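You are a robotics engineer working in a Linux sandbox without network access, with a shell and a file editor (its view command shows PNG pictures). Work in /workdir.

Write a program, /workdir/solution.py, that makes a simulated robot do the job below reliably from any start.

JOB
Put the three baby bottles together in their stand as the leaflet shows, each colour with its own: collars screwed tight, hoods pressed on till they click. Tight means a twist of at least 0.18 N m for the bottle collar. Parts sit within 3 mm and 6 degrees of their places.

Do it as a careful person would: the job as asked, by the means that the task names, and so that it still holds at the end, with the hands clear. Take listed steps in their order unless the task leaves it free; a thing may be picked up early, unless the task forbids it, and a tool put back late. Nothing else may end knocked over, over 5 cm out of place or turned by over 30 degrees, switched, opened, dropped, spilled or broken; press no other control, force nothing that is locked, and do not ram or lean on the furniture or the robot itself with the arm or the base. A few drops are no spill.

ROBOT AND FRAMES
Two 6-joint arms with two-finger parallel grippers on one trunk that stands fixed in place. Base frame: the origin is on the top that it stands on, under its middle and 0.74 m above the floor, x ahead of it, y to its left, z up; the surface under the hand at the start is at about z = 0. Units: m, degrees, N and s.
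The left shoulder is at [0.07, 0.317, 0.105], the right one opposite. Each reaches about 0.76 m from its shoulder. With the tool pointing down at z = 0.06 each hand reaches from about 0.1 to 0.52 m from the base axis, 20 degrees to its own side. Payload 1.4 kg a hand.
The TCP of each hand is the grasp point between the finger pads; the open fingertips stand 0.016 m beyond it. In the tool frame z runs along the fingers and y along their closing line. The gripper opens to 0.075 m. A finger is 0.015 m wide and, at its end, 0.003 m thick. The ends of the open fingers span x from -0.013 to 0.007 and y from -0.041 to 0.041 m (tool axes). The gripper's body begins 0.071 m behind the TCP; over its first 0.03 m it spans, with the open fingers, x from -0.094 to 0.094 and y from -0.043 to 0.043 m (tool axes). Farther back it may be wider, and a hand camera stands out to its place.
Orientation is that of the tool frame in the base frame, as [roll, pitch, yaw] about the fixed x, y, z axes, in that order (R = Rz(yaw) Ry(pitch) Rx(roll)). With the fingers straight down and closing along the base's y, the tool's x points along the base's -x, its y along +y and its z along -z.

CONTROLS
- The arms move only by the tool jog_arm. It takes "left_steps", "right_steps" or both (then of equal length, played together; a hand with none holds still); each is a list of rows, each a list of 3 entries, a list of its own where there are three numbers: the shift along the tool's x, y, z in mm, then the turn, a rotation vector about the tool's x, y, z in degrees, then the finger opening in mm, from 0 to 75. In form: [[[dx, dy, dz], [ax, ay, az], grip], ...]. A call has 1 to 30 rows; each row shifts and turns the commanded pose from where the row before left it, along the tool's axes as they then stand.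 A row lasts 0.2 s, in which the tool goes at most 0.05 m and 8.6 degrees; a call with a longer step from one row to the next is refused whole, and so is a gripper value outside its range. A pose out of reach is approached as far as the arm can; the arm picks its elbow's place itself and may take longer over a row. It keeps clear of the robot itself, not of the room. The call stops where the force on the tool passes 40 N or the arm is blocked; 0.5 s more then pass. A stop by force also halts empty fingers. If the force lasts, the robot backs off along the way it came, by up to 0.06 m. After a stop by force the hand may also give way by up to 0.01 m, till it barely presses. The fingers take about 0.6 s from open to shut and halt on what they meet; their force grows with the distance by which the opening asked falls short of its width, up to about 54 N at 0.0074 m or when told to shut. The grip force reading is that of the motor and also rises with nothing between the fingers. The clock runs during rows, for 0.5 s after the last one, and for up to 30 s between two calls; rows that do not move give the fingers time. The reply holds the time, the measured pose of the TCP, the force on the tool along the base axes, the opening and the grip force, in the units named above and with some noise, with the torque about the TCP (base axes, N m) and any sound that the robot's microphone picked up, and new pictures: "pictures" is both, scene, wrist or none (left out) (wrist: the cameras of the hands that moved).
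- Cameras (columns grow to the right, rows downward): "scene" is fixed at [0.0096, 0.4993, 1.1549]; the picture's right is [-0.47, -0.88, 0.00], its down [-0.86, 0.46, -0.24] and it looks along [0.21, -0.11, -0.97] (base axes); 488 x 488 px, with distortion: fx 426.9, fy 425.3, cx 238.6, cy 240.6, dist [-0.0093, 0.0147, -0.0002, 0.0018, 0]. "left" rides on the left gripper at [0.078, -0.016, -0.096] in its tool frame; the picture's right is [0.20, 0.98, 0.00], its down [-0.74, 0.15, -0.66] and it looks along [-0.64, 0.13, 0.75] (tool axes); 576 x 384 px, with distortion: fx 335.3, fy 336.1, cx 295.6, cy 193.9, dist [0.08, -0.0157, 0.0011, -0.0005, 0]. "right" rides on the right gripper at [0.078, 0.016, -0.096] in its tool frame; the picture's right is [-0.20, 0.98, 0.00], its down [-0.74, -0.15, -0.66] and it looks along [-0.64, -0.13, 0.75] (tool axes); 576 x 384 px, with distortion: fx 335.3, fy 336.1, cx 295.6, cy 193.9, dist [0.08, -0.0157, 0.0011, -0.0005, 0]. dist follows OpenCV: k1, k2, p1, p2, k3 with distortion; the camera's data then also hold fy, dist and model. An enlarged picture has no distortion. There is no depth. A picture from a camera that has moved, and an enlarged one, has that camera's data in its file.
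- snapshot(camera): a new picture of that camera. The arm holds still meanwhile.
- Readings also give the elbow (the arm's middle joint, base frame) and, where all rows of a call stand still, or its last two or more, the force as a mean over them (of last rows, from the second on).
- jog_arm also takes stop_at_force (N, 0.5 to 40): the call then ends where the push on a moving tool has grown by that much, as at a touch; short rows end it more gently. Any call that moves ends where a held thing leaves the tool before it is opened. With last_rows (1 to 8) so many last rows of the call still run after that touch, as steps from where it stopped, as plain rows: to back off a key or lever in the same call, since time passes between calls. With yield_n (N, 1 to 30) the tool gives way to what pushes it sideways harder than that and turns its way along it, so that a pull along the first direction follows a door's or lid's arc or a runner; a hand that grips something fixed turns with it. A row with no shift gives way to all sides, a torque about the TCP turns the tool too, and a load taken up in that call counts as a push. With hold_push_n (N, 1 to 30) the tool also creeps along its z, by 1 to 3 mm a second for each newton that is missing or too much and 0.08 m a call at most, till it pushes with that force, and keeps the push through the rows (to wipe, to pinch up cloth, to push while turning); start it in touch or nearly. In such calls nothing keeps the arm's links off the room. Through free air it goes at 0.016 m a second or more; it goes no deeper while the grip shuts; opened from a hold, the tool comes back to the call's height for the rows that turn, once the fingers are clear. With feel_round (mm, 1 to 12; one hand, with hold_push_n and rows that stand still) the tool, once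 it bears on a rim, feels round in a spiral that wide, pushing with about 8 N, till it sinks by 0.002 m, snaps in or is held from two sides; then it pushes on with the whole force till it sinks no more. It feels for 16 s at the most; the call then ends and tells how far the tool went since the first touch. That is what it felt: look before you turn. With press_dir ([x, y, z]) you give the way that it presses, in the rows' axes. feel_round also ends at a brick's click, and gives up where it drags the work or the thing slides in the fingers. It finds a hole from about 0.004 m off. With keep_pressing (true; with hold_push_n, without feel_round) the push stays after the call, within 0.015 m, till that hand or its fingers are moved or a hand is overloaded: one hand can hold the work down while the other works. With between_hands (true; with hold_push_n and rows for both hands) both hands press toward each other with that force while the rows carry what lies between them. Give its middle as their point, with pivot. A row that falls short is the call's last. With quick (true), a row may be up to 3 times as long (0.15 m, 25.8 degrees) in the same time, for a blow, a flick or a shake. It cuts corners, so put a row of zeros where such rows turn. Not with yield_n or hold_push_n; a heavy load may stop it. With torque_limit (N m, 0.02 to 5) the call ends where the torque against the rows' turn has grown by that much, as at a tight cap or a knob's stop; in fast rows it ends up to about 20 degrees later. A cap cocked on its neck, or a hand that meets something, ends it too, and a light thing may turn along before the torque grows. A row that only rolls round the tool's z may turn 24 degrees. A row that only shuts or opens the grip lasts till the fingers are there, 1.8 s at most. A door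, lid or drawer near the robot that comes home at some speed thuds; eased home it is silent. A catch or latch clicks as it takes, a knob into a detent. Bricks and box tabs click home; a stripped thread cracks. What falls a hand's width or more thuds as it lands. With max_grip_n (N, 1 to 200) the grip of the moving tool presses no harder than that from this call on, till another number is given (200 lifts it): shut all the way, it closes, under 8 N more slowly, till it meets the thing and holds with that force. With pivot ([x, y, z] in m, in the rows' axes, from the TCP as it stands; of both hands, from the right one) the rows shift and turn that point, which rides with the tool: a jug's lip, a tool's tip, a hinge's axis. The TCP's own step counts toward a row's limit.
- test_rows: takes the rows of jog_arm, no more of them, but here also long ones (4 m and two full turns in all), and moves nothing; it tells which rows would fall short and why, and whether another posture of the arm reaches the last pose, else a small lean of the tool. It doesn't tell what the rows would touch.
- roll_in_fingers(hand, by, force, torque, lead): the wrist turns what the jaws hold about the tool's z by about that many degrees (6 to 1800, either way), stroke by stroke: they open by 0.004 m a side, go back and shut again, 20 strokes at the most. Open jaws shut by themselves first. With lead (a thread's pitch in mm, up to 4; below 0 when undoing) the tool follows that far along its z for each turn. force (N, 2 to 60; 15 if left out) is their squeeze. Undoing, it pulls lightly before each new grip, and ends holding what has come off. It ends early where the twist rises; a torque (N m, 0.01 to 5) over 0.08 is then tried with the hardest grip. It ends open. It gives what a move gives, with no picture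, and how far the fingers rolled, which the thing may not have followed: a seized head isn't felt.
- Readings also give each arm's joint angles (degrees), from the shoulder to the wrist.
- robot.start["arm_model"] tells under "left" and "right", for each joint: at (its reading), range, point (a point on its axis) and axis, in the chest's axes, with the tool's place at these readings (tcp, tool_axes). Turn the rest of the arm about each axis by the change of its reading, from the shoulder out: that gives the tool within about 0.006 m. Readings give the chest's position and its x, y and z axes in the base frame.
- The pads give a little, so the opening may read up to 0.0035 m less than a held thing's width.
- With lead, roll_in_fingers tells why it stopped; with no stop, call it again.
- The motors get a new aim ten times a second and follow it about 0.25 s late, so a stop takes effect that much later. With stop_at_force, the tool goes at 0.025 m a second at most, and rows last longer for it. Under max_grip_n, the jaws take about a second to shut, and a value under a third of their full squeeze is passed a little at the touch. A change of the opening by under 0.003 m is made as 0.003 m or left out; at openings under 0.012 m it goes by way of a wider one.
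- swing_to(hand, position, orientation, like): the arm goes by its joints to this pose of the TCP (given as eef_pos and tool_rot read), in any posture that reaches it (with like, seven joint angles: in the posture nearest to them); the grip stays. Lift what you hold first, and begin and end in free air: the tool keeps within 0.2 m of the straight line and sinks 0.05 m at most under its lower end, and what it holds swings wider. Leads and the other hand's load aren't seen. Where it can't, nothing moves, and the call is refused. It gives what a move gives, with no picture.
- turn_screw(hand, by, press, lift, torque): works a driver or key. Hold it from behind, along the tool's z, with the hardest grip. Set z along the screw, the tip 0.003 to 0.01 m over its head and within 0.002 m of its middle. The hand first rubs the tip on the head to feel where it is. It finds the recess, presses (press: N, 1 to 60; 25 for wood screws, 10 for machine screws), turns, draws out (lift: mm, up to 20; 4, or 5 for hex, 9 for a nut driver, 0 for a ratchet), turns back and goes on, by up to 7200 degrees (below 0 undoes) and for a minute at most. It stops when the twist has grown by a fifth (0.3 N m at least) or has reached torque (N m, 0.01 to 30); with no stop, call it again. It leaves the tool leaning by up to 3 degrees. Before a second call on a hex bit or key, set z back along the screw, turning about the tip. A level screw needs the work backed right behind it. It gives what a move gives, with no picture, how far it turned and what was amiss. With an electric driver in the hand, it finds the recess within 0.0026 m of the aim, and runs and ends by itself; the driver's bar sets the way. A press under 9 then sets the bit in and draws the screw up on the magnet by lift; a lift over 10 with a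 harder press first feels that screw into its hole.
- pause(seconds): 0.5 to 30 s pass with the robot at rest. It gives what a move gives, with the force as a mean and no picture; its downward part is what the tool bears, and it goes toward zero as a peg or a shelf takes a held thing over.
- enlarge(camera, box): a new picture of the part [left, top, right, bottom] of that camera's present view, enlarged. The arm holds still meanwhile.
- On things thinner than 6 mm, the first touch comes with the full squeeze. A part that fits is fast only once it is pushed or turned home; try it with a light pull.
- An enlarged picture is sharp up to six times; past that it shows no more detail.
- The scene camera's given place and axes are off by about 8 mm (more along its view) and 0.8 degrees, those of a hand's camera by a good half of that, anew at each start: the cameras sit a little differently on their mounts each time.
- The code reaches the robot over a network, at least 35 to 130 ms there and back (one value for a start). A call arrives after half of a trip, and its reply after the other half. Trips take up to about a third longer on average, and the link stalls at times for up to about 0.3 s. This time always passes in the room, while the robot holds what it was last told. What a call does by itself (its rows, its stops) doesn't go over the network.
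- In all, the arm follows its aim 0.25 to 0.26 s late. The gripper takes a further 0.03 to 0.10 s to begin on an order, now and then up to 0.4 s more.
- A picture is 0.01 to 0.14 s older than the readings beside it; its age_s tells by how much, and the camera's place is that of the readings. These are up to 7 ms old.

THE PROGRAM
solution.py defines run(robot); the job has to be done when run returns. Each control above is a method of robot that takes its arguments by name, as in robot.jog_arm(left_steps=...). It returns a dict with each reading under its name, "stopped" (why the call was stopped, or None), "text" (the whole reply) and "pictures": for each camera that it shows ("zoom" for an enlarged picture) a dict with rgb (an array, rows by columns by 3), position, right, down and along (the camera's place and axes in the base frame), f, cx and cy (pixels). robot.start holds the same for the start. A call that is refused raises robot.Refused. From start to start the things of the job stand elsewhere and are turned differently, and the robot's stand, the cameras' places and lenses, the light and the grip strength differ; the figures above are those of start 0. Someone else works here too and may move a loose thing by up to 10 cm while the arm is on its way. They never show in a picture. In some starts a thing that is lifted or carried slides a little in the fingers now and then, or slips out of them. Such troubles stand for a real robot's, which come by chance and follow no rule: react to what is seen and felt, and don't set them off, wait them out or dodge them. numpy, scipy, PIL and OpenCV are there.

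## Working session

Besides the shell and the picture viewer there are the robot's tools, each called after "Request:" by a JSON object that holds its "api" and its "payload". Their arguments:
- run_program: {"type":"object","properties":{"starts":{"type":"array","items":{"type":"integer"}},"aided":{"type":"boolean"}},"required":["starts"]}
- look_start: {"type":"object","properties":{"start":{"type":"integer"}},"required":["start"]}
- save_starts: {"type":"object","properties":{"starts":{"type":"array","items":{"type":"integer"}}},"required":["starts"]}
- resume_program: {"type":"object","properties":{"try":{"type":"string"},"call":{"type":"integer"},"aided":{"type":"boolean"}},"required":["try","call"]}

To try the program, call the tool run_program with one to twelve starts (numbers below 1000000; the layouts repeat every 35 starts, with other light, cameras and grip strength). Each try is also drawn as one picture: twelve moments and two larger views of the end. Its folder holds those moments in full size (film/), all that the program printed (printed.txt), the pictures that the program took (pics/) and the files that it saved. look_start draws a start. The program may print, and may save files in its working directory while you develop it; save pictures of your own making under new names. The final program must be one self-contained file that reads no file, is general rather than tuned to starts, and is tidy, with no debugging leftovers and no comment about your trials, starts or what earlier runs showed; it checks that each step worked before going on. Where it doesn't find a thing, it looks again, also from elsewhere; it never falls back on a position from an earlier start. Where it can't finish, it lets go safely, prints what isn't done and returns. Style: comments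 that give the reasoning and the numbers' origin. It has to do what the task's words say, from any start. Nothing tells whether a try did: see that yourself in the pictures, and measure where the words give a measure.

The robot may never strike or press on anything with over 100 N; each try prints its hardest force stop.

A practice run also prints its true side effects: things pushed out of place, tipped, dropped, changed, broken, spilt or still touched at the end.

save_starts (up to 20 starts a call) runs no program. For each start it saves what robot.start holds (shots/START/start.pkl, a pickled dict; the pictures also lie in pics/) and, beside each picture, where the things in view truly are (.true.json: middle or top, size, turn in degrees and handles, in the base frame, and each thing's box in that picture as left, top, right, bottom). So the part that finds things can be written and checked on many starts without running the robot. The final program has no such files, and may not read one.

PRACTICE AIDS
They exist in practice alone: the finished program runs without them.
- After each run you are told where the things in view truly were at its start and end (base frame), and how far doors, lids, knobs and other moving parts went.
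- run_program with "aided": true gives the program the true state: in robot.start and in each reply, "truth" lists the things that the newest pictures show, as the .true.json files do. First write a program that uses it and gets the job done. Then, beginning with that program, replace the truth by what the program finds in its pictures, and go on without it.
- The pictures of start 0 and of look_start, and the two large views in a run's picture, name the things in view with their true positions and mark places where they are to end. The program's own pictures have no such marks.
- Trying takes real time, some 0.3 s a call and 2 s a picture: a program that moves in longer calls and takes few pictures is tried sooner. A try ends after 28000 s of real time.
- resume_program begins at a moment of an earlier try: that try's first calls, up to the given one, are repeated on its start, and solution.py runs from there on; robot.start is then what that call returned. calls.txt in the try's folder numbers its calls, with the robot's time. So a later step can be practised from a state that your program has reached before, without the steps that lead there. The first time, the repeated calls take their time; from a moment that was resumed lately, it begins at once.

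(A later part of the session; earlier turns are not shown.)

```bash
cd /workdir; cat src/60*.py
```

```text
# ------------------------------------------------------------------------------ the job

# The leaflet's order. A stack is a ring and what stands in it.
PARTS = ("bottle", "vent", "teat", "collar", "hood")
PITCH, TIGHT = .003, .0975                          # the thread's pitch, and the tight collar's foot over the bottle's
BULB, PINCH = .0122, .0095                          # a teat's bulb, and the opening asked to hold it with some 10 N
ATTEMPTS = 16                                       # for each part in one round; a change of grip counts as one


def next_sort(stack):
    """The colour and kind of the part that an unfinished stack takes next."""
    kind = PARTS[len(stack) - 1]
    return {"vent": "blue", "teat": "beige"}.get(kind, stack[0].colour), kind


def base_of(stack, kind):
    return stack[0] if kind == "bottle" else stack[:2][-1]


def seat_of(stack, kind):
    """Where the foot of a part belongs. The parts of a stack are tied in the filter, so the top
    one, which was seen last, tells as well as any."""
    return np.r_[stack[-1].place[:2], base_of(stack, kind).place[2] + HANDLING[kind].seat]


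class Planner(Scout):
    """Chooses arms and grips."""

    def __init__(self, robot):
        super().__init__(robot)
        self.laid = []                              # each relay so far: the stack's top then, the place and the axis

    def seating(self, arm, grip, stack):
        """The ease of putting a part in its seat with this grip, and the tool's axes for it."""
        how, lean = HANDLING[grip.kind], lean_of(grip)
        if not how.leans[0] - 10 < lean < how.leans[1] + 10 or height_of(grip) < how.lowest:
            return 0, None
        score, R = ease(arm, self.room(arm, stack), grip, (seat_of(stack, grip.kind) + how.drop * UP)[None],
                        UP[None], how.clear - how.drop)
        outside = max(how.leans[0] - lean, lean - how.leans[1], 0)
        liking = 1 - abs(abs(lean) - how.best) / 200 - .2 * (lean < 0) - outside / 25
        return score.max() * liking, R[0, score.argmax()]

    def relays(self, part, stack):
        """Poses on bare wood in which the part could be put down to be gripped anew, and how
        easily it would get to its seat from each."""
        long = part.kind in ("bottle", "vent")
        spots = np.array([np.r_[spot, 0] for spot in self.table.spots(.06 if long else .04)]).reshape(-1, 3)
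        others = np.array([t.middle() for t in self.world.things if t is not part and not t.holder])
        reach = norm(spots[:, None] - list(BASE.values()), axis=-1).min(1)
        alone = norm(spots[:, None, :2] - others[:, :2], axis=-1).min(1) > .1
        spots = spots[(reach > .17) & (reach < .5) & (spots[:, 0] > .14) & (spots[:, 0] < self.leaflet[0] - .08)
                      & (spots[:, 1] > self.wall + .2) & alone]
        if not len(spots):
            raise Trouble("no free place on the table")
        chosen = [spots[norm(spots - stack[0].place, axis=1).argmin()]]
        while len(chosen) < min(len(spots), 12):    # spread out, but near the stand for choice
            apart = norm(spots[:, None] - chosen, axis=-1).min(1)
            chosen.append(spots[np.argmax(apart / (.15 + norm(spots - stack[0].place, axis=1)) ** 2)])
        # On its side a part may roll. Let go at a tilt, it rights itself: this keeps within three
        # quarters of the angle at which its middle would be over its foot's edge. A vent can't
        # stand, and let go with its tube a little raised it drops onto its side.
        axes = tilted(LYING.get(part.kind, 90), 16)
        if part.kind == "vent":
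            axes, ends = axes + tilted(105, 16), np.arange(32) % 16
        else:
            for tilt in range(0, {"bottle": 15, "hood": 45}.get(part.kind, 60), 15):
                axes += tilted(tilt, 12 if tilt else 1)
            ends = np.minimum(np.arange(len(axes)), 16)                 # the pose in which each comes to rest
        poses = [Thing(part.kind, part.colour, 0 * UP, axis) for axis in axes]
        places = np.array(chosen)[:, None] - [pose.middle() * [1, 1, 0] + pose.lowest()[2] * UP for pose in poses]
        axes = np.broadcast_to(axes, places.shape)
        resting = [x[:, :ends.max() + 1].reshape(-1, 3) for x in (places, axes)]

        def picking(arm, grip):
            return ease(arm, self.room(arm, [part]), grip, *resting, LIFT)[0].max(1)

        # From a pose that leads nowhere it is at least within easy reach for another change of grip. On its
        # side it should allow one square to its axis, since with that it can be stood up.
        square = np.max([picking(arm, grip_on(part, lean)) for arm in self.arms for lean in (-80, 80)], 0)
        onward = .14 - .1 * norm(resting[0] - [.3, stack[0].place[1], 0], axis=1) + .02 * resting[1][:, 2]
        onward -= .06 * (1 - np.minimum(square, 1)) * (resting[1][:, 2] < .5)
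        for arm in self.arms:
            for grip in (grip_on(part, lean) for lean in range(-65, 66, 10)):
                final = self.seating(arm, grip, stack)[0]
                if final > FEASIBLE:
                    onward = np.maximum(onward, np.minimum(picking(arm, grip), final))
        onward = onward.reshape(len(chosen), -1)[:, ends]
        onward *= np.interp(axes[..., 2], *(([-.25, 0], [.4, 1]) if long else ([0, .7, .97, 1], [.3, .5, .7, 1])))
        for top, place, axis in self.laid:          # a pose that was tried for this step has not helped
            if top is stack[-1]:
                onward[(norm(places - place, axis=-1) < .04) & (axes @ axis > .8)] *= .6
        return places.reshape(-1, 3), axes.reshape(-1, 3), onward.ravel()

    def relay(self, arm, grip, part, relays):
        """The best of these poses for a grip: its worth, place, axis and the tool's axes."""
        places, axes, onward = relays
        score, R = ease(arm, self.room(arm, [part]), grip, places, axes, LIFT)
        worth = np.minimum(score, onward[:, None] + .1 * score * onward[:, None]) * (score > FEASIBLE)
        i, j = np.unravel_index(worth.argmax(), worth.shape)
        return worth[i, j], places[i], axes[i], R[i, j]

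    def choose_grip(self, part, stack, spare=SPARE):
        """The arm, grip, tool's axes and spare opening that take the part to its seat, or else to a
        relay; None if none do."""
        picks = []
        for arm in self.arms:
            room = self.room(arm, [part])
            for rank, height in enumerate(HANDLING[part.kind].heights):
                for grip in filter(fits_hand, (grip_on(part, lean, height) for lean in range(-145, 146, 5))):
                    opening = width_of(grip) + spare
                    score, R = ease(arm, room, grip, part.place[None], part.axis[None], LIFT, opening)
                    if score.max() > FEASIBLE:
                        picks.append((score.max() * .8 ** rank, arm, grip, R[0, score.argmax()]))
        picks.sort(key=lambda pick: -pick[0])

        def both(first, second):
            return (min(first, second) + .1 * (first + second)) * (second > 0)

        finals = [self.seating(arm, grip, stack)[0] for _, arm, grip, _ in picks]
        worths = [both(pick[0], final * (final > FEASIBLE + .05)) for pick, final in zip(picks, finals)]
        if picks and max(worths) < .5:
            relays, tried = self.relays(part, stack), set()
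            for i, (score, arm, grip, _) in enumerate(picks):
                sort = arm, round(lean_of(grip) / 15), round(height_of(grip), 2)
                if sort not in tried and (len(tried) < 16 or max(worths) <= 0):
                    tried.add(sort)
                    worths[i] = max(worths[i], .6 * both(score, self.relay(arm, grip, part, relays)[0]))
        if max(worths, default=0) > 0:
            return *picks[np.argmax(worths)][1:], spare
        return self.choose_grip(part, stack, SNUG) if spare > SNUG else None

    def choose_push(self, part, dragging=False):
        """The arm, the tool's axes, and the start and end of a push with the shut fingertips that
        takes a part a few centimetres toward more room and easier reach. Pushes are drawn at random.
        With no room behind the part, the fingertips come down on it or into it and drag it."""
        n = 6000
        way, heading, roll = about(2, CHANCE.uniform(0, 2 * np.pi, (3, n)))
        way, R = way[..., 0], heading @ about(1, np.pi - CHANCE.uniform(0, rad(65), n)) @ roll
        height = part.highest() - .009 if dragging else max(part.lowest()[2], 0) + .012
        middle = np.r_[part.middle()[:2], height] - R @ TIPS
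        starts = middle - CHANCE.uniform(.025, .08, (n, 1)) * way * (not dragging)
        ends = middle + (.05 if dragging else .02) * way
        own = part_balls(part)
        tracks = own[:, :3] + np.array([0, .015, .03, .045])[:, None, None, None] * way[:, None]
        choices = []
        for arm in self.arms:
            room, rest = self.room(arm, [part] * dragging), self.room(arm, [part])
            balls, gaps = hand_balls(arm.side, 0), rest.gap(tracks, own[:, 3])
            q = inverse(arm.foot(), np.array([starts + LIFT * upward(R), starts, ends]), R)
            usable = (arm.leeway(q).min(0) > .08) & (abs(R[:, 2, 1]) < .6) & (gaps.min(0) > min(gaps[0, 0], 0) - .002)
            for i in np.nonzero(usable & ~arm.bars(q).any(0))[0][:400]:
                free = min(*room.gap_at(arm.foot(), q[:2, i], balls), *rest.gap_at(arm.foot(), q[2:, i], balls))
                if free > .004:
                    # The hands reach best about 0.33 m from their feet.
                    far = abs(norm(tracks[-1, i, 0] - list(BASE.values()), axis=1).min() - .33)
                    choices.append((gaps[-1, i] + min(free, .01) - .6 * far - .2 * norm(ends[i] - starts[i]),
                                    arm, R[i], starts[i], ends[i]))
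        if choices:
            return max(choices, key=lambda choice: choice[0])[1:]
        if dragging:
            raise Trouble(f"no grip on the {part}, and no way to push it")
        return self.choose_push(part, True)

    def choose_stroke(self, stack):
        """The arm and grip with the widest free swing round the collar: also the azimuths of its
        start and end, and one between them at which the hand can come down."""
        collar, choices = stack[-1], []
        places = stack[1].place + np.outer([HANDLING["collar"].seat, TIGHT], UP)
        for arm in self.arms:
            room = self.room(arm, stack)
            for lean in range(10, 45, 5):
                grip = grip_on(collar, lean)
                free = ease(arm, room, grip, places, np.array([UP, UP]), 0, OPEN)[0].min(0) > .35
                way_in = ease(arm, room, grip, places[:1], UP[None], LIFT, OPEN)[0][0]
                for i in np.nonzero(free & (way_in > FEASIBLE))[0]:
                    ahead, back = (min(np.cumprod(np.roll(free, -i)[:0:-1][::way]).sum(), 8) for way in (-1, 1))
                    choices.append((ahead + back + 4 * way_in[i] - lean / 10 + 2 * (arm is self.busy),
                                    arm, grip, AZIMUTHS[i] + rad(10) * np.array([ahead, 0, -back])))
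        if not choices:
            raise Trouble(f"no room to turn the {collar}")
        return max(choices, key=lambda choice: choice[0])[1:]


class Job(Planner):
    def __init__(self, robot):
        super().__init__(robot)
        self.fast = set()                           # names of the tight collars and of the hoods that have clicked
        self.attempts = Counter()                   # by colour and stage
        self.serving = None                         # the colour that is being worked on

    # -------------------------------------------------------------------------- picking and placing

    def hover(self, arm, p, R, rise, extra=.02):
        """Go to `rise` above a pose, or somewhat higher if the arm reaches."""
        q = inverse(arm.foot(), p + np.linspace(rise, rise + extra, 5)[:, None] * upward(R), R)
        good = (arm.leeway(q) > .05) & (self.room(arm).gap_at(arm.foot(), np.nan_to_num(q), arm.balls()) > .005)
        if arm.leeway(q[:1]) < 0:
            raise Trouble(f"the {arm.side} arm does not reach")
        arm.goal = q[0]
        self.go(arm, q[np.nonzero(good)[0].max(initial=0)])

    def lift(self, arm, rise):
        """Rise by as much of this as the arm can."""
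        p, R = arm.pose()
        lifts = np.arange(.005, rise + .001, .005)
        reached = np.cumprod(arm.leeway(inverse(arm.foot(), p + lifts[:, None] * upward(R), R)) > .015).sum()
        if reached:
            arm.expect(arm.slide(p + lifts[reached - 1] * upward(R), R))
            arm.rebase()

    def lower(self, arm, p, R, step, force):
        """Go down to a pose, or to a touch; returns how far short that is. The joints' friction can
        feel like a touch, but only once."""
        for _ in range(2):
            through = arm.slide(p, R, step, stop_at_force=force)
            short = (arm.pose()[0] - p)[2]
            if short < (.004 if through else .002):
                break
            arm.expect(through or "row's line" in arm.halt)
        return short

    def holds(self, arm, grip):
        # The pads give by up to 3.5 mm. Empty jaws go to the opening asked and rest there with no force.
        return -.006 < arm.opening - width_of(grip) < .004 and arm.reading("gripper_force") > 2

    def pick(self, part, arm, grip, R, spare):
        arm.grip, ground = width_of(grip) + spare, 0

        def pose():
            p, R_now = tool_for(grip, part.place, part.axis, R)
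            # Of slanting jaws the lower one has to touch first: the upper one would roll the part out.
            p = p + .006 * R_now[2, 1] * R_now[:, 1]
            dig = max(part.lowest()[2] + .001 + lowest_finger(R_now, arm.grip), ground) - p[2]
            # The fingertips reach 9 mm beyond the middle of the pads: any higher, they would miss the axis.
            if dig > .0095:
                raise Trouble(f"the fingers do not get down round the {part}")
            return p + max(dig, 0) * upward(R_now), R_now

        def check(may_be_dark):
            for _ in range(3):
                before = part.middle()
                if self.look(arm).get(part) == 0 and not may_be_dark or part not in self.world.things:
                    arm.goal = None
                    raise Trouble(f"the {part} is no longer where it was")
                if norm(part.middle() - before) < .005:
                    break

        self.hover(arm, *pose(), LIFT)
        check(False)
        p, R = pose()                               # the close look may have moved it toward something
        way = inverse(arm.foot(), p + np.linspace(0, LIFT, 4)[:, None] * upward(R), R)
        if self.room(arm, [part]).gap_at(arm.foot(), way, arm.balls()).min() < -.001:
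            raise Trouble(f"no room for the hand round the {part}")
        arm.settle(p + (LIFT - .01) * upward(R), R, .002, 2)
        self.lower(arm, p, R, .012, 12)
        touched = bool(arm.halt)                    # the table or a board, whose friction would keep the jaws open
< truncated lines 260-403 >
...self.on_top(stack)               # a better fit may have replaced it in the last look
            if not part:
                break
            score = (self.inspect(part) if attempt or not self.busy else self.look(self.busy)).get(part)
            if part not in self.world.things:
                continue
            if score == 0 and attempt:
                self.world.shake([part], .003, rad(8))
            elif score:
                off = part.middle() - base_of(stack, kind).at(height + MIDDLE[kind])
                # The task allows 3 mm and 6 degrees; a single look has to show it well within that.
                misfit = max(norm(off[:2]) / .003, abs(off[2]) / sunk, angle_between(part.axis, UP) / rad(6))
                if misfit < (.65 if attempt == 0 else 1):
                    return part
                if attempt > 1:
                    break
        return None

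    def accept(self, stack):
        """Count the part on top to the stack if it sits there; True if it does."""
        part = self.on_top(stack)
        if part and str(part) not in self.fast:     # a hood that has clicked needs no other proof
            part = self.sitting(stack)
        if part:
            self.world.tie(part, base_of(stack, part.kind), HANDLING[part.kind].seat,
                           [.001, .001, .003 if part.kind in ("collar", "hood") else .0004], rad(.7))
            part.seated = True
            stack.append(part)
            print(f"{part} placed")
        return bool(part)

    def suppose(self, stack):
        """A part that was lost sight of may be in or over its seat, where it is hard to make out from
        scratch. So one is imagined there, and kept if a picture bears that out."""
        colour, kind = next_sort(stack)
        part = Thing(kind, colour, seat_of(stack, kind), UP)
        part.credit = .5
        self.world.add(part, .002, rad(3))
        with suppress(Trouble):
            for _ in range(3):
                if part in self.world.things and not part.best:
                    self.inspect(part)
        if part in self.world.things and not part.best:
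            self.world.remove(part)

    def add_part(self, stack):
        """Take the stack's next part one stage on: to its seat, or to where it can be gripped better."""
        colour, kind = next_sort(stack)
        attempts = self.attempts[stack[0].colour, len(stack)]
        carried_over = self.busy and self.busy.load
        if not carried_over:
            if attempts and kind != "bottle" and (colour, kind) in self.world.missing() and not self.on_top(stack):
                self.suppose(stack)
            if self.accept(stack):
                return
            part = self.on_top(stack) or self.find(colour, kind, attempts)
            if any(part is self.on_top(other) for other in self.stacks.values() if other is not stack):
                return                              # vents and teats are alike, but that one has its bottle
            perched, choice = part is self.on_top(stack), self.choose_grip(part, stack)
            if not choice:                          # caught in its seat, or wedged against something
                return self.push_down(part, stack, [7]) if perched else self.nudge(part)
            self.pick(part, *choice)
            if perched and kind == "collar":
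                self.try_lift(self.busy, stack)
            self.lift(self.busy, LIFT + .02)
            self.watch(self.busy)
        arm, part = self.busy, self.busy.load
        score, R = self.seating(arm, part, stack)
        # After trouble with a part in the hand, a new grip is tried every other time.
        if score < FEASIBLE or carried_over and attempts % 2 == 0:
            return self.set_down(arm, stack)
        arm.heard = ""
        self.put(arm, stack, R)
        if kind == "hood" and "snap" in arm.heard:
            self.fast.add(str(part))
        if not self.accept(stack):
            self.world.dropped.add((colour, kind))
            raise Trouble(f"the {part} does not sit in its place")

    # -------------------------------------------------------------------------- screwing and pressing

    def screw(self, stack):
        """Turn the collar on in strokes. The bottle spins freely in its ring and is held only by the
        friction under its foot, about 0.02 N m for each newton of push: so the push is the clutch."""
        bottle, collar = stack[1], stack[-1]
        arm, grip, (start, way_in, end) = self.choose_stroke(stack)

        def poses(a, b):
            R = about(2, np.linspace(a, b, int(abs(b - a) / rad(7)) + 2)[1:]) @ swing(grip.axis, UP)
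            return collar.place - R @ grip.place, R

        def pose(a):
            return [x[-1] for x in poses(a, a)]

        def swing_round(a, b):
            arm.expect(arm.play(arm.motors_for(inverse(arm.foot(), *poses(a, b))), rest=1))

        arm.grip = OPEN
        self.hover(arm, *pose(way_in), LIFT, .01)
        self.look(arm)
        arm.expect(arm.slide(*pose(way_in), .012))
        azimuth, turned, since_down, stops = way_in, 0, 0, 0
        while True:
            swing_round(azimuth, start)
            azimuth = start
            self.world.shake([collar], np.array([0, 0, .001]))
            self.world.shake(stack[1:], np.array([.0005, .0005, 0]))
            self.look(arm)
            # The collar comes down by 7 mm in all. One that jams high up is cocked on its thread.
            high = collar.place[2] - bottle.place[2] - TIGHT
            down = high < .0025
            since_down *= down
            if down and stops >= 2 or since_down > rad(900) or turned > rad(2200) or stops >= 5:
                break
            arm.settle(*pose(start), .0012, 2)
            arm.set_grip(0, 32)
            if not self.holds(arm, grip):
                raise Trouble(f"the grip on the {collar} failed")
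            p, R = poses(start, end)
            p[:, 2] = arm.pose()[0][2] - np.linspace(0, PITCH * (start - end) / (2 * np.pi), len(p))
            q = np.array([arm.posture(), *inverse(arm.foot(), p, R)])
            pushing = arm.motors_for(q) + arm.yielding(q, PADS, 18 if since_down < rad(450) else 25)
            arm.play([(arm.aim + pushing[0]) / 2, pushing[0]], rest=1)
            through = arm.play(pushing[1:], rest=1, torque_limit=.25)
            stroke = max(-turn_of(arm.pose()[1] @ pose(start)[1].T)[2], 0)
            azimuth, turned, since_down = start - stroke, turned + stroke, since_down + stroke
            stops = stops + 1 if "torque" in arm.halt else 0
            if through:
                arm.play([arm.motors_for(q[-1])], rest=0)
            arm.set_grip(OPEN)
        swing_round(azimuth, way_in)
        self.lift(arm, LIFT + .015)
        if not (down and stops >= 2):
            raise Trouble(f"the {collar} does not get tight")
        self.fast.add(str(collar))
        print(f"{collar} tight")

    def push_down(self, part, stack, forces):
        """Press on a part's top with shut fingertips, so that no hard grip has to carry the push.
        The forces are tried in turn till it clicks."""
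        top, choices = BULK[part.kind][-1][2] / 1000, []
        for arm in self.arms:
            room = self.room(arm, [*stack, part])
            for lean in range(15, 50, 5):
                grip = grip_on(part, lean, top, TIPS)
                score, R = ease(arm, room, grip, (part.at(top) - top * UP)[None], UP[None], .015, 0)
                choices.append((score.max() - lean / 200 + .2 * (arm is self.busy), arm, R[0, score.argmax()]))
        _, arm, R = max(choices, key=lambda choice: choice[0])
        self.hover(arm, part.at(top) - R @ TIPS, R, .015, .01)
        self.look(arm)
        arm.set_grip(0, 10)
        p = part.at(top) - R @ TIPS
        arm.settle(p + .004 * UP, R, .001, 3)
        arm.heard = ""
        arm.slide(p - .001 * UP, R, .004)
        for force in forces:
            q = inverse(arm.foot(), np.r_[p[:2], arm.pose()[0][2]], R)
            through = arm.play([arm.motors_for(q) + arm.yielding(q, TIPS, force)], rest=3)
            if "snap" in arm.heard or not through:
                break
        arm.play([arm.motors_for(q)], rest=0)
        if "snap" in arm.heard:
            self.fast.add(str(part))
        self.lift(arm, .025)
        arm.set_grip(OPEN)
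        if part in self.world.things:
            self.world.shake([part], np.array([.0005, .0005, .002]), 0 if part.seated else rad(6))

    def press(self, stack):
        hood = stack[-1]
        self.push_down(hood, stack, (7, 13, 19, 25, 30, 34))        # push fits take 5 to about 25 N
        if str(hood) not in self.fast:
            raise Trouble(f"the {hood} did not click")
        print(f"{hood} clicked")

    # -------------------------------------------------------------------------- the whole

    def recover(self, trouble):
        """After any trouble: note a lost part, open an empty hand and get it out of the thick."""
        print(f"trouble: {trouble}")
        for arm in self.arms:
            arm.shunned += [] if arm.goal is None else [arm.goal]
            arm.goal = None
        arm = self.busy
        if not arm:
            return
        # The same grip would be stopped again. Seats can't be moved, so the way to them is not barred.
        if arm.halt and not arm.load:
            arm.barred.append(arm.posture())
        arm.play([arm.motors])
        if arm.load and not self.holds(arm, arm.gripped):
            part = arm.load
            self.world.dropped.add((part.colour, part.kind))
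            seat = seat_of(self.stacks[self.serving], part.kind)
            if norm((part.carried(*arm.pose()).place - seat)[:2]) < .015:
                self.release(arm, seat, UP)         # it may have fallen into its place
            else:
                self.world.lose(part)
                arm.load = None
        if not arm.load and arm.grip <= PINCH:
            arm.set_grip(min(arm.opening + SPARE, OPEN))
        if self.room(arm).gap_at(arm.foot(), arm.posture()[None], arm.balls()) < .02:
            self.back_out(arm)

    def back_out(self, arm):
        """Rise out of the thick. If the robot's guard or a joint's end bars the straight way up, rise
        in small steps that lean at random, and come no nearer to anything."""
        goal = arm.pose()[0][2] + LIFT - .01
        with suppress(Trouble):
            self.lift(arm, LIFT)
        for _ in range(12):
            (p, R), room = arm.pose(), self.room(arm)
            if p[2] > goal:
                return
            places = p + CHANCE.normal([0, 0, .012], [.005, .005, .003], (100, 3))
            q = inverse(arm.foot(), places, turn(CHANCE.normal(0, rad(4), (100, 3))) @ R)
            q = np.array([arm.posture(), *q[arm.leeway(q) > .015]])
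            gaps = room.gap_at(arm.foot(), q, arm.balls())
            steps = q[1:][gaps[1:] > min(gaps[0], .01) - .001]
            if not len(steps):
                return
            with suppress(Trouble):
                arm.follow(steps[:1])

    def review(self, stack):
        """The stack's top was missed in several pictures. The whole stand may have been moved, so it is
        sought anew. If that part still does not show, it has to be fitted again."""
        stacks, top = list(self.stacks.values()), stack[-1]
        self.world.follow(stacks, [self.near(ring).snapshot().developed() for ring, *_ in stacks])
        scores = [self.inspect(other[-1]).get(top) for other in stacks]
        if not any(scores) and top.kind not in ("ring", "collar") and str(top) not in self.fast:
            stack.pop().seated = False

    def stage(self, stack):
        """From 1 for the bare ring to 6; a half less while the collar or the hood is loose."""
        return len(stack) - .5 * (stack[-1].kind in ("collar", "hood") and str(stack[-1]) not in self.fast)

    def open_steps(self):
        """The stage, the attempts so far and the colour of each stack that can still be worked on."""
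        stages = {colour: self.stage(stack) for colour, stack in self.stacks.items()}
        return [(stage, self.attempts[colour, stage], colour) for colour, stage in stages.items()
                if stage < 6 and self.attempts[colour, stage] < ATTEMPTS]

    def assemble(self):
        """Do each of the leaflet's steps for all three bottles before the next. Only a part that
        has used up its attempts is passed over."""
        self.attempts.clear()
        for arm in self.arms:
            arm.barred.clear()
        while True:
            holding = self.busy and self.busy.load
            try:
                for stack in self.stacks.values():
                    if stack[-1].credit < 0 and not holding:
                        self.review(stack)
            except Trouble as trouble:
                self.recover(trouble)
            steps = self.open_steps()
            if holding:                             # the part in the hand comes first
                steps = [step for step in steps if step[2] == self.serving]
                if not steps:
                    self.empty_hand()
                    continue
            if not steps:
                return
            stage, _, self.serving = min(steps)
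            try:
                {4.5: self.screw, 5.5: self.press}.get(stage, self.add_part)(self.stacks[self.serving])
            except Trouble as trouble:
                self.recover(trouble)
            self.attempts[self.serving, stage] += 1
            for arm in self.arms:
                arm.goal = None

    def empty_hand(self):
        """Put down a part that can't be fitted; as a last resort, on whatever is below it."""
        arm = self.busy
        for _ in range(3):
            try:
                if arm.load:
                    self.set_down(arm, self.stacks[self.serving])
            except Trouble as trouble:
                self.recover(trouble)
        if arm.load:
            p, R = arm.pose()
            with suppress(Trouble):
                self.lower(arm, p - arm.load.carried(p, R).lowest()[2] * UP, R, .01, 6)
            down = arm.load.carried(*arm.pose())
            with suppress(Trouble):
                self.let_go(arm, down.place, down.axis, LIFT)

    def report(self):
        for colour in COLOURS:
            stage = self.stage(self.stacks[colour]) if self.stacks else 1
            step = {4.5: "tightening the collar", 5.5: "pressing the hood on"}.get(stage)
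            print(f"{colour} bottle done" if stage == 6 else
                  f"not done: the {colour} bottle, from {step or 'fitting the ' + PARTS[int(stage) - 1]} on")


def run(robot):
    job = Job(robot)
    try:
        job.survey()
        for _ in range(2):                          # what was in the way in one round may be gone in the next
            job.assemble()
    except Trouble as trouble:
        job.recover(trouble)
    with suppress(Trouble):
        job.park()
    job.report()
```

```bash
cd /workdir; sed -n 258,405p src/60*.py
```

```text
        self.lower(arm, p, R, .012, 12)
        touched = bool(arm.halt)                    # the table or a board, whose friction would keep the jaws open
        check(True)                                 # it now lies in the hand's shadow
        ground = (arm.pose()[0][2] + .001) * touched
        arm.settle(*pose(), .0012, 2)
        arm.set_grip(PINCH * (part.kind == "teat"), HANDLING[part.kind].force)
        if not self.holds(arm, grip):
            raise Trouble(f"the grip on the {part} failed at {1000 * arm.opening:.0f} mm")
        # The jaws have centred it and turned it square to themselves. A teat's bulb gives, and all of it with it.
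        held, height = part.within(*arm.pose()), height_of(grip)
        axis = unit(held.axis * [1, 0, 1])
        dent = np.array([0, np.sqrt(np.clip(1 - arm.opening / BULB, .01, .3)), 0]) * (part.kind == "teat")
        arm.gripped = Thing(part.kind, part.colour, held.at(height) * [1, 0, 1] - height * axis, axis, dent)
        arm.load = part
        self.fast.discard(str(part))
        self.world.renew(part, arm.gripped, .002, rad(4), arm)
        if part.colour in COLOURS:                  # there is only one of it
            for twin in self.best(part.colour, part.kind):
                if twin is not part:
                    self.world.remove(twin)

    def try_lift(self, arm, stack):
        """A collar that is gripped over its seat may have caught the thread, and the bottle would come up
        with it. So it first rises by less than the ring's 22 mm, and goes back unless it is seen to be free."""
        (p, R), (ring, bottle, *_), collar = arm.pose(), stack, arm.load
        self.lift(arm, .015)
        self.world.shake(stack[1:], .008 * UP)
        shown = self.look(arm)
        free = shown.get(collar) and shown.get(bottle) and bottle.place[2] - ring.place[2] < .007
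        self.world.shake(stack[1:], .02 * UP)
        self.world.tie(bottle, ring, HANDLING["bottle"].seat, [.01, .01, .0004], rad(10))
        if not free:
            self.lower(arm, p - .002 * UP, R, .004, 8)
            self.let_go(arm, seat_of(stack, "collar"), UP, LIFT + .015)
            raise Trouble(f"the {collar} does not come off its bottle")

    def watch(self, arm, stack=()):
        """Look at the held part, which may have slid in the fingers, and at the stack below it. All
        pictures show the part alike and share their errors, so each starts from the grip as taken."""
        part = arm.load
        for shift, tilt in ((.0015, 4), (.006, 12)):
            if not self.holds(arm, arm.gripped):
                raise Trouble(f"the {part} has slipped")
            self.world.renew(part, arm.gripped, np.array([shift, .0007, shift]), rad(tilt), arm)
            shown = self.look(arm)
            if shown.get(part) != 0:
                break
        if tilt > 4 and (shown.get(part) or 0) > .7:
            arm.gripped = copy(part)
        if stack and shown.get(part) == 0:
            raise Trouble(f"the {part} does not lie in the fingers as it did")
        standing = [score for thing, score in shown.items() if thing.seated]
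        if stack and 0 in standing and not any(standing):           # all of the stand that should show is missing
            stack[-1].credit = -SURE
        if stack and stack[-1].credit < 0 and not shown.get(stack[-1]):
            raise Trouble(f"the {stack[-1]} is no longer where it was")

    def release(self, arm, place, axis):
        """The held part is expected to come to rest like this."""
        part, arm.load = arm.load, None
        self.world.renew(part, Thing(part.kind, part.colour, place, axis), .003, rad(6))
        part.credit, part.best, part.sense = 1.9 * SURE, 0, .15

    def let_go(self, arm, place, axis, rise):
        self.release(arm, place, axis)
        arm.set_grip(width_of(arm.gripped) + SPARE)
        self.lift(arm, rise)

    def set_down(self, arm, stack):
        part = arm.load
        worth, place, axis, R = self.relay(arm, part, part, self.relays(part, stack))
        if worth <= 0:
            raise Trouble(f"no place to put the {part} down")
        self.hover(arm, *tool_for(part, place, axis, R), LIFT)
        self.watch(arm)
        p, R = tool_for(part, place, axis, R)
        p[2] = max(p[2], lowest_finger(R, arm.opening + SPARE) + .002)
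        arm.settle(p + .012 * UP, R, .0015, 3)
        self.lower(arm, p - .0015 * UP, R, .004, 6)
        self.laid.append((stack[-1], place, axis))
        down = part.carried(*arm.pose())
        if axis[2] < .9:
            self.world.dropped.add((part.colour, part.kind))
        if axis[2] > .5:
            down.place[2], down.axis = down.lowest()[2], UP
        self.let_go(arm, down.place, down.axis, LIFT + .02)
        self.look(arm)

    def nudge(self, part):
        arm, R, start, end = self.choose_push(part)
        arm.set_grip(0, 10)
        self.hover(arm, start, R, LIFT)
        short = self.lower(arm, start, R, .006, 6)
        if short < .014:                            # if they have come down on the part, they keep some weight on it
            arm.slide(end + max(short - .004, 0) * UP, R, .006, stop_at_force=10)
        self.world.dropped.add((part.colour, part.kind))
        self.world.lose(part)
        self.lift(arm, LIFT + .02)

    def put(self, arm, stack, R):
        """Lower the held part into its seat, steering by pictures that show both."""
        part, how = arm.load, HANDLING[arm.load.kind]

        def pose(rise):
            return tool_for(part, seat_of(stack, part.kind) + rise * UP, UP, R)

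        def line_up(rise, within):
            for _ in range(4):
                self.watch(arm, stack)
                if self.on_top(stack) and self.on_top(stack).credit > SURE:
                    raise Trouble(f"there is a {part} in that place already")
                held = part.carried(*arm.pose())
                off = held.place - seat_of(stack, part.kind) - rise * UP
                if norm(off[:2]) < within and abs(off[2]) < .003 and angle_between(held.axis, UP) < rad(2):
                    break
                arm.settle(*pose(rise), .8 * within, 3)

        self.hover(arm, *pose(0), how.clear)
        line_up(how.clear, .0025)
        for _ in range(3):
            arm.settle(*pose(how.entry + .004), .0015, 2)
            line_up(how.entry + .004, .001 if part.kind in ("collar", "hood", "teat") else .0014)
            short = self.lower(arm, *pose(how.drop), .004, 8) + min(how.drop, 0)
            if short < .004:
                return self.let_go(arm, seat_of(stack, part.kind), UP, max(how.clear, LIFT) + .015)
            self.world.shake(stack[1:] or stack, np.array([.001, .001, 0]) * (len(stack) > 1))
            self.lift(arm, how.entry + .006 - short)
        raise Trouble(f"the {part} does not go in")

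    def on_top(self, stack):
        """The part that a stack takes next, if one lies loose in or about its seat."""
        if len(stack) > len(PARTS):
            return None
        colour, kind = next_sort(stack)
        middle = seat_of(stack, kind) + MIDDLE[kind] * UP
        return next((t for t in self.best(colour, kind) if not t.holder and norm(t.middle() - middle) < .035), None)

    def sitting(self, stack):
        """The part on top, if it proves to be upright on the stack's axis at the height of its seat."""
        kind = next_sort(stack)[1]
        # A hood rests a little high till it is pressed.
        height, sunk = HANDLING[kind].seat + .002 * (kind == "hood"), .004 if kind == "hood" else .003
        if len(stack) > 1:
            self.world.shake(stack[1:], np.array([.0008, .0008, 0]))
        for attempt in range(4):
            part = self.on_top(stack)               # a better fit may have replaced it in the last look
            if not part:
                break
```

```bash
cd /workdir; cat src/50*.py; ls runs | tail -60; ls runs/*/trace.txt | wc -l
```

```text
# ------------------------------------------------------------------------------ looking about

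class Scout:
    """Moves the arms through the room and keeps the picture of it up to date."""

    def __init__(self, robot):
        self.arms = [Arm(robot, side) for side in SIDES]
        self.world, self.table = World(self.arms), Table()
        self.lookouts = {arm: lookouts(arm) for arm in self.arms}
        self.open_view = {arm: View(arm, robot.start["pictures"][arm.side]) for arm in self.arms}
        self.busy, self.eyes, self.stacks = None, [], {}
        # Till the survey knows better, a standing bottle may be anywhere and the walls are near.
        self.pegs, self.leaflet, self.wall, self.floor = [], (.45, -1, 1), -.6, .125
        self.area = np.stack(np.meshgrid(np.arange(.02, .64, .04), np.arange(-.84, .9, .04), [.02]), -1).reshape(-1, 3)

    def room(self, arm, but=()):
        """The room as this arm finds it, with the other one parked."""
        other = self.arms[arm is self.arms[0]]
        (joints, axes, _), tip = chain(other.foot(), PARKED[other.side]), forward(other.foot(), PARKED[other.side])[0]
        rods = [(0 * UP, UP, .045), (0 * UP, .14 * UP, .07), (joints[4], tip, .1)]      # the camera's mast; that hand
        for base in BASE.values():                  # each arm's post, and its foot plate with the guard's margin
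            rods += [(base, base + .1 * UP, LINK), (base - [0, .125, 0], base + [0, .125, 0], .052)]
        rods += [(joints[1] - .055 * axes[1], joints[1] + .055 * axes[1], .05)]
        rods += [(a, b, .055) for a, b in zip(joints[1:4], joints[2:5])]
        things = [t for t in self.world.things if not t.holder and t not in but]
        return Room(things, self.pegs, rods, self.leaflet, self.wall, self.floor)

    def park(self):
        if self.busy:
            self.busy.follow(route(self.busy, PARKED[self.busy.side], self.room(self.busy)))
        self.busy = None

    def go(self, arm, q):
        if arm is not self.busy:
            self.park()
        self.busy = arm
        arm.follow(route(arm, q, self.room(arm)))

    def look(self, arm):
        covered = [part for stack in self.stacks.values() for part in stack[2:-1]]
        return self.world.study(arm.snapshot().developed(), covered)

    def face(self, arms, points, need, thing=None):
        """Bring a camera to where it shows the most of the points, each counted by its need, and from
        another side than the last looks. Returns that arm; the need of what it shows is cut."""
        choices = []
        for arm in arms:
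            q, view, room = self.lookouts[arm], self.open_view[arm], self.room(arm, [thing])
            (p, R), (place, axes) = forward(arm.foot(), q), arm.camera()
            eyes = p + R @ place
            rays = np.float32(points[need > .01]) - np.float32(eyes[:, None])
            local = rays @ np.float32(R @ axes)
            clearing = cv2.distanceTransform(np.uint8(~view.finger_mask()), cv2.DIST_L2, 0)
            shows = ramp(sample(clearing, view.pixel(local)) * local[..., 2] / view.f, .012, .05 if thing else .035)
            shows *= ramp(-norm(rays, axis=-1), -.55, -.15 if thing else -.3)
            gain = shows @ need[need > .01] / (1 + .08 * norm(q - arm.posture(), axis=1))
            gain *= 1 if arm is self.busy else .6   # changing arms takes a while
            for eye in self.eyes[-8:]:
                gain *= .3 + .7 * ramp(norm(eyes - eye, axis=1), .03, .14)
            if thing:                               # neither end on nor grazing
                slant = deg(np.arccos(abs(unit(rays[:, 0]) @ thing.axis)))
                gain *= ramp(slant, 5, 35) * ramp(-unit(rays[:, 0])[:, 2], .2, .6)
            best = np.argsort(-gain * (arm.leeway(q) > .03))[:400]
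            best = best[room.gap_at(arm.foot(), q[best], hand_balls(arm.side, OPEN)) > .03]
            if thing and len(best):
                sight = eyes[best, None] + rays[best] * np.linspace(.3, .92, 12)[:, None]
                gain[best] *= .3 + .7 * ramp(room.gap(sight, 0), .005, .025)
            choices += [(gain[i], arm, q[i], eyes[i], shows[i]) for i in best]
        for _, arm, q, eye, shows in sorted(choices, key=lambda choice: -choice[0])[:1]:
            self.eyes.append(eye)
            arm.grip = OPEN
            self.go(arm, q)
            need[need > .01] *= 1 - .6 * shows
            return arm
        raise Trouble("no place to look from")

    def near(self, thing):
        arm = min(self.arms, key=lambda a: norm(thing.place - a.foot()) - .08 * (a is self.busy))
        return self.face([arm], thing.middle()[None], np.ones(1), thing)

    def inspect(self, thing):
        return self.look(self.near(thing))

    def best(self, colour, kind):
        """The loose things of a sort, the surest first."""
        things = [t for t in self.world.things if (t.colour, t.kind) == (colour, kind) and not t.seated]
        return sorted(things, key=lambda t: -min(t.credit, 1.3 * SURE) - t.best)

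    def rings(self):
        """The surest ring of each colour, if it was seen more than once."""
        return [ring for colour in COLOURS for ring in self.best(colour, "ring")[:1] if ring.credit >= SURE]

    def stand_found(self):
        """A ring in deep shade matches too poorly to be proven alone; but three in a row are no chance finds."""
        places = np.array([ring.place[:2] for ring in self.rings()])
        return len(places) == 3 and np.allclose(np.sort(norm(places - places.mean(0), axis=1)),
                                                [0, RING_PITCH, RING_PITCH], atol=.008)

    def survey(self):
        """Calibrate both arms, and find the stand, the parts and what else is in the way."""
        for arm in self.arms:
            # The wrist is near the end of its range, so the hand leans outward as it rises.
            (p, R), pitch_axis = arm.pose(), chain(0, arm.posture())[1][1]
            arm.slide(p + (.2 - p[2]) * UP, turn(rad(-22) * pitch_axis) @ R, .03)
            arm.follow([PARKED[arm.side]])
        views, (x, y, _) = [], self.area.T
        for arm in self.arms:
            need, own = 1. * (x > .15) * (x < .52) * (abs(y - arm.foot()[1] / 3) < .33), []
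            while len(own) < 6:
                own.append(self.face([arm], self.area, need).snapshot())
            arm.wood = wood_tint(own)
            self.world.learn_mount(own)
            for view in own:
                self.world.study(view.developed())
            views += own

        def sweep(need, enough, most):
            for _ in range(most):
                if enough():
                    break
                doubtful = [t.middle() for t in self.world.things if t.credit < SURE]
                points, needs = np.array([*self.area, *doubtful]), np.r_[need, [6] * len(doubtful)]
                arm = self.face(self.arms, points, needs)
                views.append(arm.snapshot())
                self.world.study(views[-1].developed())
                need[:] = np.maximum(needs[:len(need)], .02 * (need > 0))

        need = 1. * (x > .15) * (abs(y) < .45)
        for _ in range(5):
            sweep(need, self.stand_found, 10)
            for ring in self.rings():               # a missing one is next to these
                need += norm(self.area - ring.place, axis=1) < .12
        if not self.stand_found():
            raise Trouble("the stand was not found")
        self.stacks = {ring.colour: [ring] for ring in self.rings()}
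        for ring, in self.stacks.values():
            ring.seated = True
            if not ring.rested:
                self.world.rest(ring)
        # The boards lie on either side of the stand and the leaflet behind it. Beyond the right board is
        # a wall, beyond the left one a tray.
        middle = np.mean([ring.place[1] for ring, in self.stacks.values()])
        self.wall, self.leaflet = min(middle - .75, -.6), (.45, middle - .31, middle + .31)
        self.world.tray = middle + .57
        self.area = self.area[abs(y - middle - .02) < .58]
        need = 1. * (norm(self.area[:, None] - list(BASE.values()), axis=-1).min(1) > .09)
        sweep(need, lambda: (need > .45).mean() < .04 and not self.world.missing(), 45)
        for view in views:
            self.table.add(view.developed())
        self.leaflet = self.world.leaflet = self.table.leaflet(middle)
        self.world.weed()
        sweep(need, lambda: not self.world.missing(), 15)
        self.pegs, self.floor = self.table.pegs(self.world.things, self.leaflet), BOARD
        for thing in [t for t in self.world.things if t.credit <= SURE and not t.seated]:
            if (thing.colour, thing.kind) not in self.world.missing():
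                self.world.remove(thing)

    def find(self, colour, kind, skip=0):
        """A loose part of this sort, just seen from near by. One that is gone is sought where it
        was first, and then all over the table."""
        need, inspected = np.full(len(self.area), .05), Counter()
        for looks in range(30):
            # What four close looks have not proven must not hold up the search.
            parts = [t for t in self.best(colour, kind) if t.credit > SURE or inspected[t] < 4]
            if looks > 5:                           # something may have knocked it over
                self.world.dropped.add((colour, kind))
            if not parts:
                for place in self.world.last_seen.pop((colour, kind), []):
                    need += np.exp(-norm(self.area[:, :2] - place[:2], axis=1) ** 2 / .12 ** 2)
                need /= need.max()
                self.look(self.face(self.arms, self.area, need))
                continue
            part = parts[skip % len(parts)]
            score = self.inspect(part).get(part)
            inspected[part] += 1
            if score is None:
                part.credit -= .15
            unsure = self.world.two_faced(part) and part.sense < (.15 if kind == "bottle" else .08)
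            if score and part in self.world.things and part.credit > SURE and not unsure:
                return part
        raise Trouble(f"no {colour} {kind} found")
063_start2055
063_start2056
063_start2057
063_start2058
064_start2059
064_start2060
064_start2061
064_start2062
064_start2063
064_start2064
064_start2065
064_start2066
064_start2067
064_start2068
064_start2104
064_start2113
065_start2060
065_start2113
066_start3003
066_start3005
066_start3010
066_start3023
066_start3032
066_start3040
067_start3005
067_start3008
067_start3011
067_start3015
067_start3019
067_start3023
067_start3026
067_start3032
cache17.pkl
st_a.pkl
st_b.pkl
st_c.pkl
st_d.pkl
st_e.pkl
st_f.pkl
st_g.pkl
st_h.pkl
st_i.pkl
st_j.pkl
st_k.pkl
st_l.pkl
st_m.pkl
st_n.pkl
st_o0.pkl
st_o1.pkl
st_o2.pkl
st_o3.pkl
st_p0.pkl
st_p1.pkl
st_p2.pkl
st_p3.pkl
st_q.pkl
st_r.pkl
st_s.pkl
st_t.pkl
st_u.pkl
179
```

```bash
cd /workdir; grep -n "teat" runs/067_start3026/trace.txt | sed -n '1,400p' | tail -60 | cut -c1-220; cat dev/exp/dropteat.py
```

```text
1:[16 32s]   look l 6   +beige teat[0.44 0.15 0.01] +green ring[ 0.39 -0.12  0.01] +pink ring[ 0.3  -0.13  0.02]
2:[16 32s]   look l 8  gr94/7 bt89/10 +beige teat[0.29 0.39 0.01] +yellow ring[ 0.48 -0.08  0.02]
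4:[16 32s]   look l 12  bt95/10 bt18/10! +beige teat[0.28 0.37 0.02] +beige teat[0.53 0.31 0.02] +blue vent[0.39 0.27 0.02] +green bottle[0.46 0.39 0.08] -beige teat
142:[271 511s] grip beige teat [0.43 0.16 0.01] axis [ 0.01 -0.01  1.  ] left lean 35 h 31 q [-20.  11. 119.  16.   2.   3.] 0.2s
146:[280 523s] put beige teat lean 37 open 0.0104 q [-51.  30.  63.  49.  -0.   0.]
155:[297 546s] beige teat placed
157:[300 554s] grip beige teat [0.28 0.36 0.02] axis [0.13 0.19 0.97] left lean 25 h 31 q [ 17.  -8. 131.  48.  -7. -38.] 0.2s
161:[310 569s] put beige teat lean 24 open 0.0104 q [-61.  39.  44.  72.  -1.  -5.]
162:[310 569s] DROP beige teat row 5 of 18
165:[316 578s] grip beige teat [0.52 0.31 0.02] axis [ 0.02 -0.    1.  ] left lean 40 h 31 q [  1.  20. 108.  14.   0.   1.] 0.1s
169:[327 594s] put beige teat lean 43 open 0.0104 q [-44.  37.  56.  45.  -2.  -2.]
170:[327 594s] DROP beige teat row 1 of 14
172:[334 608s]   look r  inspect<suppose gr93/3 pc85/8 bv97/3 e(-2.2,-0.1,-2.0) t1/0 gb77/6 pb75/10 yb67/5 bt80/10 bt47/8! -beige teat
173:[336 615s]   look r  find  +beige teat[0.53 0.29 0.02] +beige teat[0.37 0.27 0.02]
175:[340 628s] grip beige teat [0.53 0.29 0.01] axis [ 0.4  -0.05  0.91] left lean 40 h 31 q [-1. 43. 65. 56.  2.  6.] 0.1s
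179:[352 644s] put beige teat lean 40 open 0.0101 q [-61.  19.  81.  40.  -0.   1.]
180:[352 644s] DROP beige teat row 5 of 17
185:[360 660s] beige teat placed
186:[362 668s]   look r  inspect<suppose pr81/3 gb69/6 pb72/8 bt89/3 bt93/10 bt51/10! -beige teat
188:[365 677s] grip beige teat [0.37 0.26 0.02] axis [ 0.01 -0.01  1.  ] left lean 30 h 31 q [ -7.  -6. 132.  24.   0.   1.] 0.2s
192:[376 691s] put beige teat lean 31 open 0.0104 q [-61.  29.  63.  58.  -1.  -1.]
199:[387 704s] beige teat placed
200:[387 704s] review beige teat  [ 0.47 -0.08  0.01]
204:[400 734s] review beige teat done [ 0.47 -0.08  0.01]

_run=run
class Dropper:
    def __init__(s,robot): s.r=robot; s.start=robot.start; s.Refused=robot.Refused; s.on=False; s.rng=np.random.default_rng(); s.count=0
    def snapshot(s,**k): return s.r.snapshot(**k)
    def jog_arm(s,**k):
        key=[x for x in k if x.endswith('_steps')][0]; rows=k[key]
        if not(s.on and len(rows)>5 and s.count<3 and s.on.load.kind=='teat' and s.rng.random()<.6): return s.r.jog_arm(**k)
        s.count+=1; i=s.rng.integers(0,max(1,(len(rows)-3)//2)); w=min(75,1000*s.on.opening+14); print('DROP',s.on.load,'row',i,'of',len(rows))
        s.r.jog_arm(**{key:rows[:i]+[[a,b,w] for a,b,_ in rows[i:i+2]]})
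        d=dict(s.r.jog_arm(**{key:[[[0,0,0],[0,0,0],rows[0][2]]]*3})); d['stopped']='dropped on purpose'; return d
def run(robot):
    D=Dropper(robot); follow=Arm.follow
    def follow_(self,corners):
        D.on=self.load and self
        try: follow(self,corners)
        finally: D.on=False
    Arm.follow=follow_; _run(D)

_steps=Job.open_steps
Job.open_steps=lambda self:[x for x in _steps(self) if x[0]<4]
```

```bash
cd /workdir; ls dev; cat dev/lk.py; cat dev/trace.py 2>/dev/null | head -120; cat src/15*.py
```

```text
S.py
__pycache__
aims.py
audit.py
base.py
cache.py
cl.py
disc.py
ed.py
ends.py
err.py
exp
fing.py
foll.py
hello.py
hits.py
hits2.py
kin0.py
lk.py
mk.py
mont.py
moved.py
msgs.py
offline.py
ov.py
peek.py
phantom.py
plan.py
plan2.py
plan3.py
plan4.py
plan5.py
pp.sh
prof.py
reach.py
rel.py
rel.sh
replay.py
seated.py
sees.py
seq.py
stiff.py
stops.py
sv.py
t.py
t2.py
t_best.py
t_best2.py
t_knob.py
t_patch.py
t_ring.py
t_row.py
t_tint.py
t_wide.py
t_yellow.py
t_yellow2.py
tb.py
tb.sh
tb_make.py
tb_show.py
teat_make.py
teat_show.py
teat_test.py
teats.py
tr.sh
truths.py
tx.py
vis0.py
wrap.py
xp.py
"show looks of a run: lk.py RUN n1 n2 ... [-r refit] [-z zoom] [-c x0,y0,x1,y1]"
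import sys,glob; sys.path.insert(0,'/workdir/dev')
from sv import *
def looks(run):
    out={}; f=open(run+'/looks.pkl','rb')
    while True:
        try: d=pickle.load(f); out[d['n']]=d
        except EOFError: return out
def find(run): return run if '/' in run else sorted(glob.glob(f'/workdir/runs/*{run}'))[-1]
class FA:
    foot=Arm.foot; camera=Arm.camera
def view_of(L,d):
    a=FA(); a.__dict__.update({k:d[k] for k in 'side faults mount wood motors slack opening'.split()})
    return View(a,getpic(L[d['n']][3],d['side'])).developed()
def items(v,d,refit):
    out=[]
    for r in d['rec']:
        o=[Thing(*x) for x in r['others']]
        s=fit(v,Thing(*r['guess']),r['cov'],o,r['guess'][0]=='teat') if refit else r['fit'] and Sighting(Thing(*r['fit']),None,r['score'],r['share'])
        if s and s.share>.2: out.append((s,(0,0,255) if s.score<.5 else (255,0,0),o))
    return out
if __name__=='__main__':
    a=sys.argv[1:]; opt=lambda k,d: (a.pop(a.index(k)+1),a.remove(k))[0] if k in a else d
    z=int(opt('-z',1)); c=opt('-c',None); cols=int(opt('-n',2)); refit='-r' in a and not a.remove('-r'); raw='-p' in a and not a.remove('-p')
    run=find(a[0]); L=load(run); K=looks(run); ims=[]
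    for n in map(int,a[1:]):
        n=max(k for k in K if k<=n); d=K[n]; v=view_of(L,d)
        for it in [items(v,d,refit)]+[[]]*raw:
            im=draw(v,it,z)
            if c: x0,y0,x1,y1=[z*int(x) for x in c.split(',')]; im=im[y0:y1,x0:x1].copy()
            else: im=im[:345*z]
            cv2.putText(im,str(n),(4,16),0,.6,(255,255,255),2); ims.append(im)
    cols=min(cols,len(ims)); ims+=[0*ims[0]]*(-len(ims)%cols)
    cv2.imwrite('/workdir/v/a.png',np.vstack([np.hstack(ims[i:i+cols]) for i in range(0,len(ims),cols)]))


# ------------------------------------------------------------------------------ the parts
# Every part is a solid of revolution. OUTLINE: (radius, height) in mm up its opaque skin,
# measured on enlarged pictures. BULK: cylinders (radius, from, to) in mm that enclose it.
# A part's place is the middle of its foot, its axis points to its top.

OUTLINE = {
    "bottle": [(26, 54.7), (26, 82.6)],              # the rest of it is clear plastic
    "vent": [(0, 0), (3, 0), (4, 1), (4, 47.3), (15, 66.8), (15, 71), (18.4, 71), (18.4, 79.3),
             (8.6, 79.3), (8.6, 83), (0, 83)],
    "teat": [(0, 0), (18.5, 0), (18.5, 2.5), (13.8, 2.5), (13.8, 10.2), (12.9, 13), (6.4, 20.6),
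             (5.2, 24), (6.2, 31.5), (5.6, 33.8), (3, 36.6), (0, 37)],
    "collar": [(20, 0), (25.4, 0), (26.1, 1.2), (26.1, 18.8), (25.5, 19.4), (22.3, 19.4), (22.5, 25.7),
               (21.6, 26.7), (14.5, 26.7), (14.5, 24.7), (20, 24.7), (20, 0)],
    "hood": [(0, 45), (23, 45), (23, 0), (25.8, 0), (25.8, 40.7), (19.8, 46.6), (0, 46.6)],
    "ring": [(26.5, 0), (31, 0), (31, 23), (27.7, 23), (26.5, 21.4), (26.5, 0)]}
# A bottle's clear wall pales what lies behind it, so it counts as hiding that.
COVER = {**OUTLINE, "bottle": [(0, 0), (25.5, 0), (26, 85), (18.5, 98), (18.5, 110), (0, 110)]}
PRINTED = {"bottle": [(25.75, 15.4), (25.75, 27.8), (25.75, 40.2)]}       # the measuring lines
BULK = {"bottle": [(26, 0, 92), (19, 92, 110)], "vent": [(4.5, 0, 50), (11, 50, 61), (18.5, 61, 83)],
        "teat": [(18.5, 0, 2.5), (14, 0, 17), (6.5, 17, 37)], "collar": [(26.1, 0, 27)],
        "hood": [(26, 0, 47)], "ring": [(31, -8, 23)]}
MIDDLE = {"bottle": .0687, "vent": .062, "teat": .01, "collar": .013, "hood": .023, "ring": .012}    # of what shows
LYING = {"vent": 78, "teat": 113}                   # tilt of those that rest on their flange and their tip
COLOURS = ("green", "pink", "yellow")
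KINDS = {"pink": ("ring", "bottle", "collar", "hood"), "green": ("ring", "bottle", "collar", "hood"),
         "yellow": ("ring", "bottle", "collar", "hood"), "blue": ("vent",), "beige": ("teat",)}
PEG_TOP, PEG_RADIUS, PEG_PITCH = .044, .0085, .105  # the three drying pegs on one of the boards
RING_PITCH = .088                                   # the stand's three rings stand in a row
BOARD = .008                                        # thickness of the boards and the stand's plate


class Thing:
    """A part in some frame: the base's, a camera's, or the tool's if an arm is its holder."""

    def __init__(self, kind, colour, place, axis, dent=0 * UP):
        self.kind, self.colour, self.place, self.axis = kind, colour, place, axis
        self.dent = dent                            # a grip flattens rubber along this, by its length squared
        self.holder, self.seated = None, False
        self.credit = 0                             # grows with each sighting, drops with each miss
        self.best = 0                               # its best score in any picture
        self.sense = 0                              # evidence that it is this way round
        self.rested = False                         # whether the filter knows that it touches the table

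    def __str__(self):
        return f"{self.colour} {self.kind}"

    def at(self, height):
        return self.place + height * self.axis

    def middle(self):
        return self.at(MIDDLE[self.kind])

    def axes(self):
        return (np.eye(3) - np.outer(self.dent, self.dent)) @ frame(self.axis)

    def state(self):
        return np.r_[self.place, self.axis]

    def nudge(self, change):
        self.place, self.axis = self.place + change[:3], unit(self.axis + change[3:])

    def carried(self, p, R):
        """The same part, seen from outside a frame that stands at p, R."""
        return Thing(self.kind, self.colour, p + R @ self.place, R @ self.axis, R @ self.dent)

    def within(self, p, R):
        return self.carried(-R.T @ p, R.T)

    def reversed(self):
        return Thing(self.kind, self.colour, self.at(2 * MIDDLE[self.kind]), -self.axis)

    def lowest(self):
        """Radius and height of the rim that comes nearest the table, and that rim's lowest z."""
        r, h = np.array(COVER[self.kind]).T / 1000
        z = self.place[2] + h * self.axis[2] - r * np.hypot(*self.axis[:2])
        return r[z.argmin()], h[z.argmin()], z.min()

    def highest(self):
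        return -Thing(self.kind, self.colour, -self.place, -self.axis).lowest()[2]

    def spread(self, shift, tilt):
        """Covariance of the state for these likely shifts (m) and tilts (rad) about the middle."""
        lever = np.vstack([-MIDDLE[self.kind] * np.eye(3), np.eye(3)])
        covariance = lever @ (tilt ** 2 * (np.eye(3) - np.outer(self.axis, self.axis)) + 1e-8 * np.eye(3)) @ lever.T
        covariance[:3, :3] += np.diag(np.square(shift) * np.ones(3))
        return covariance
```

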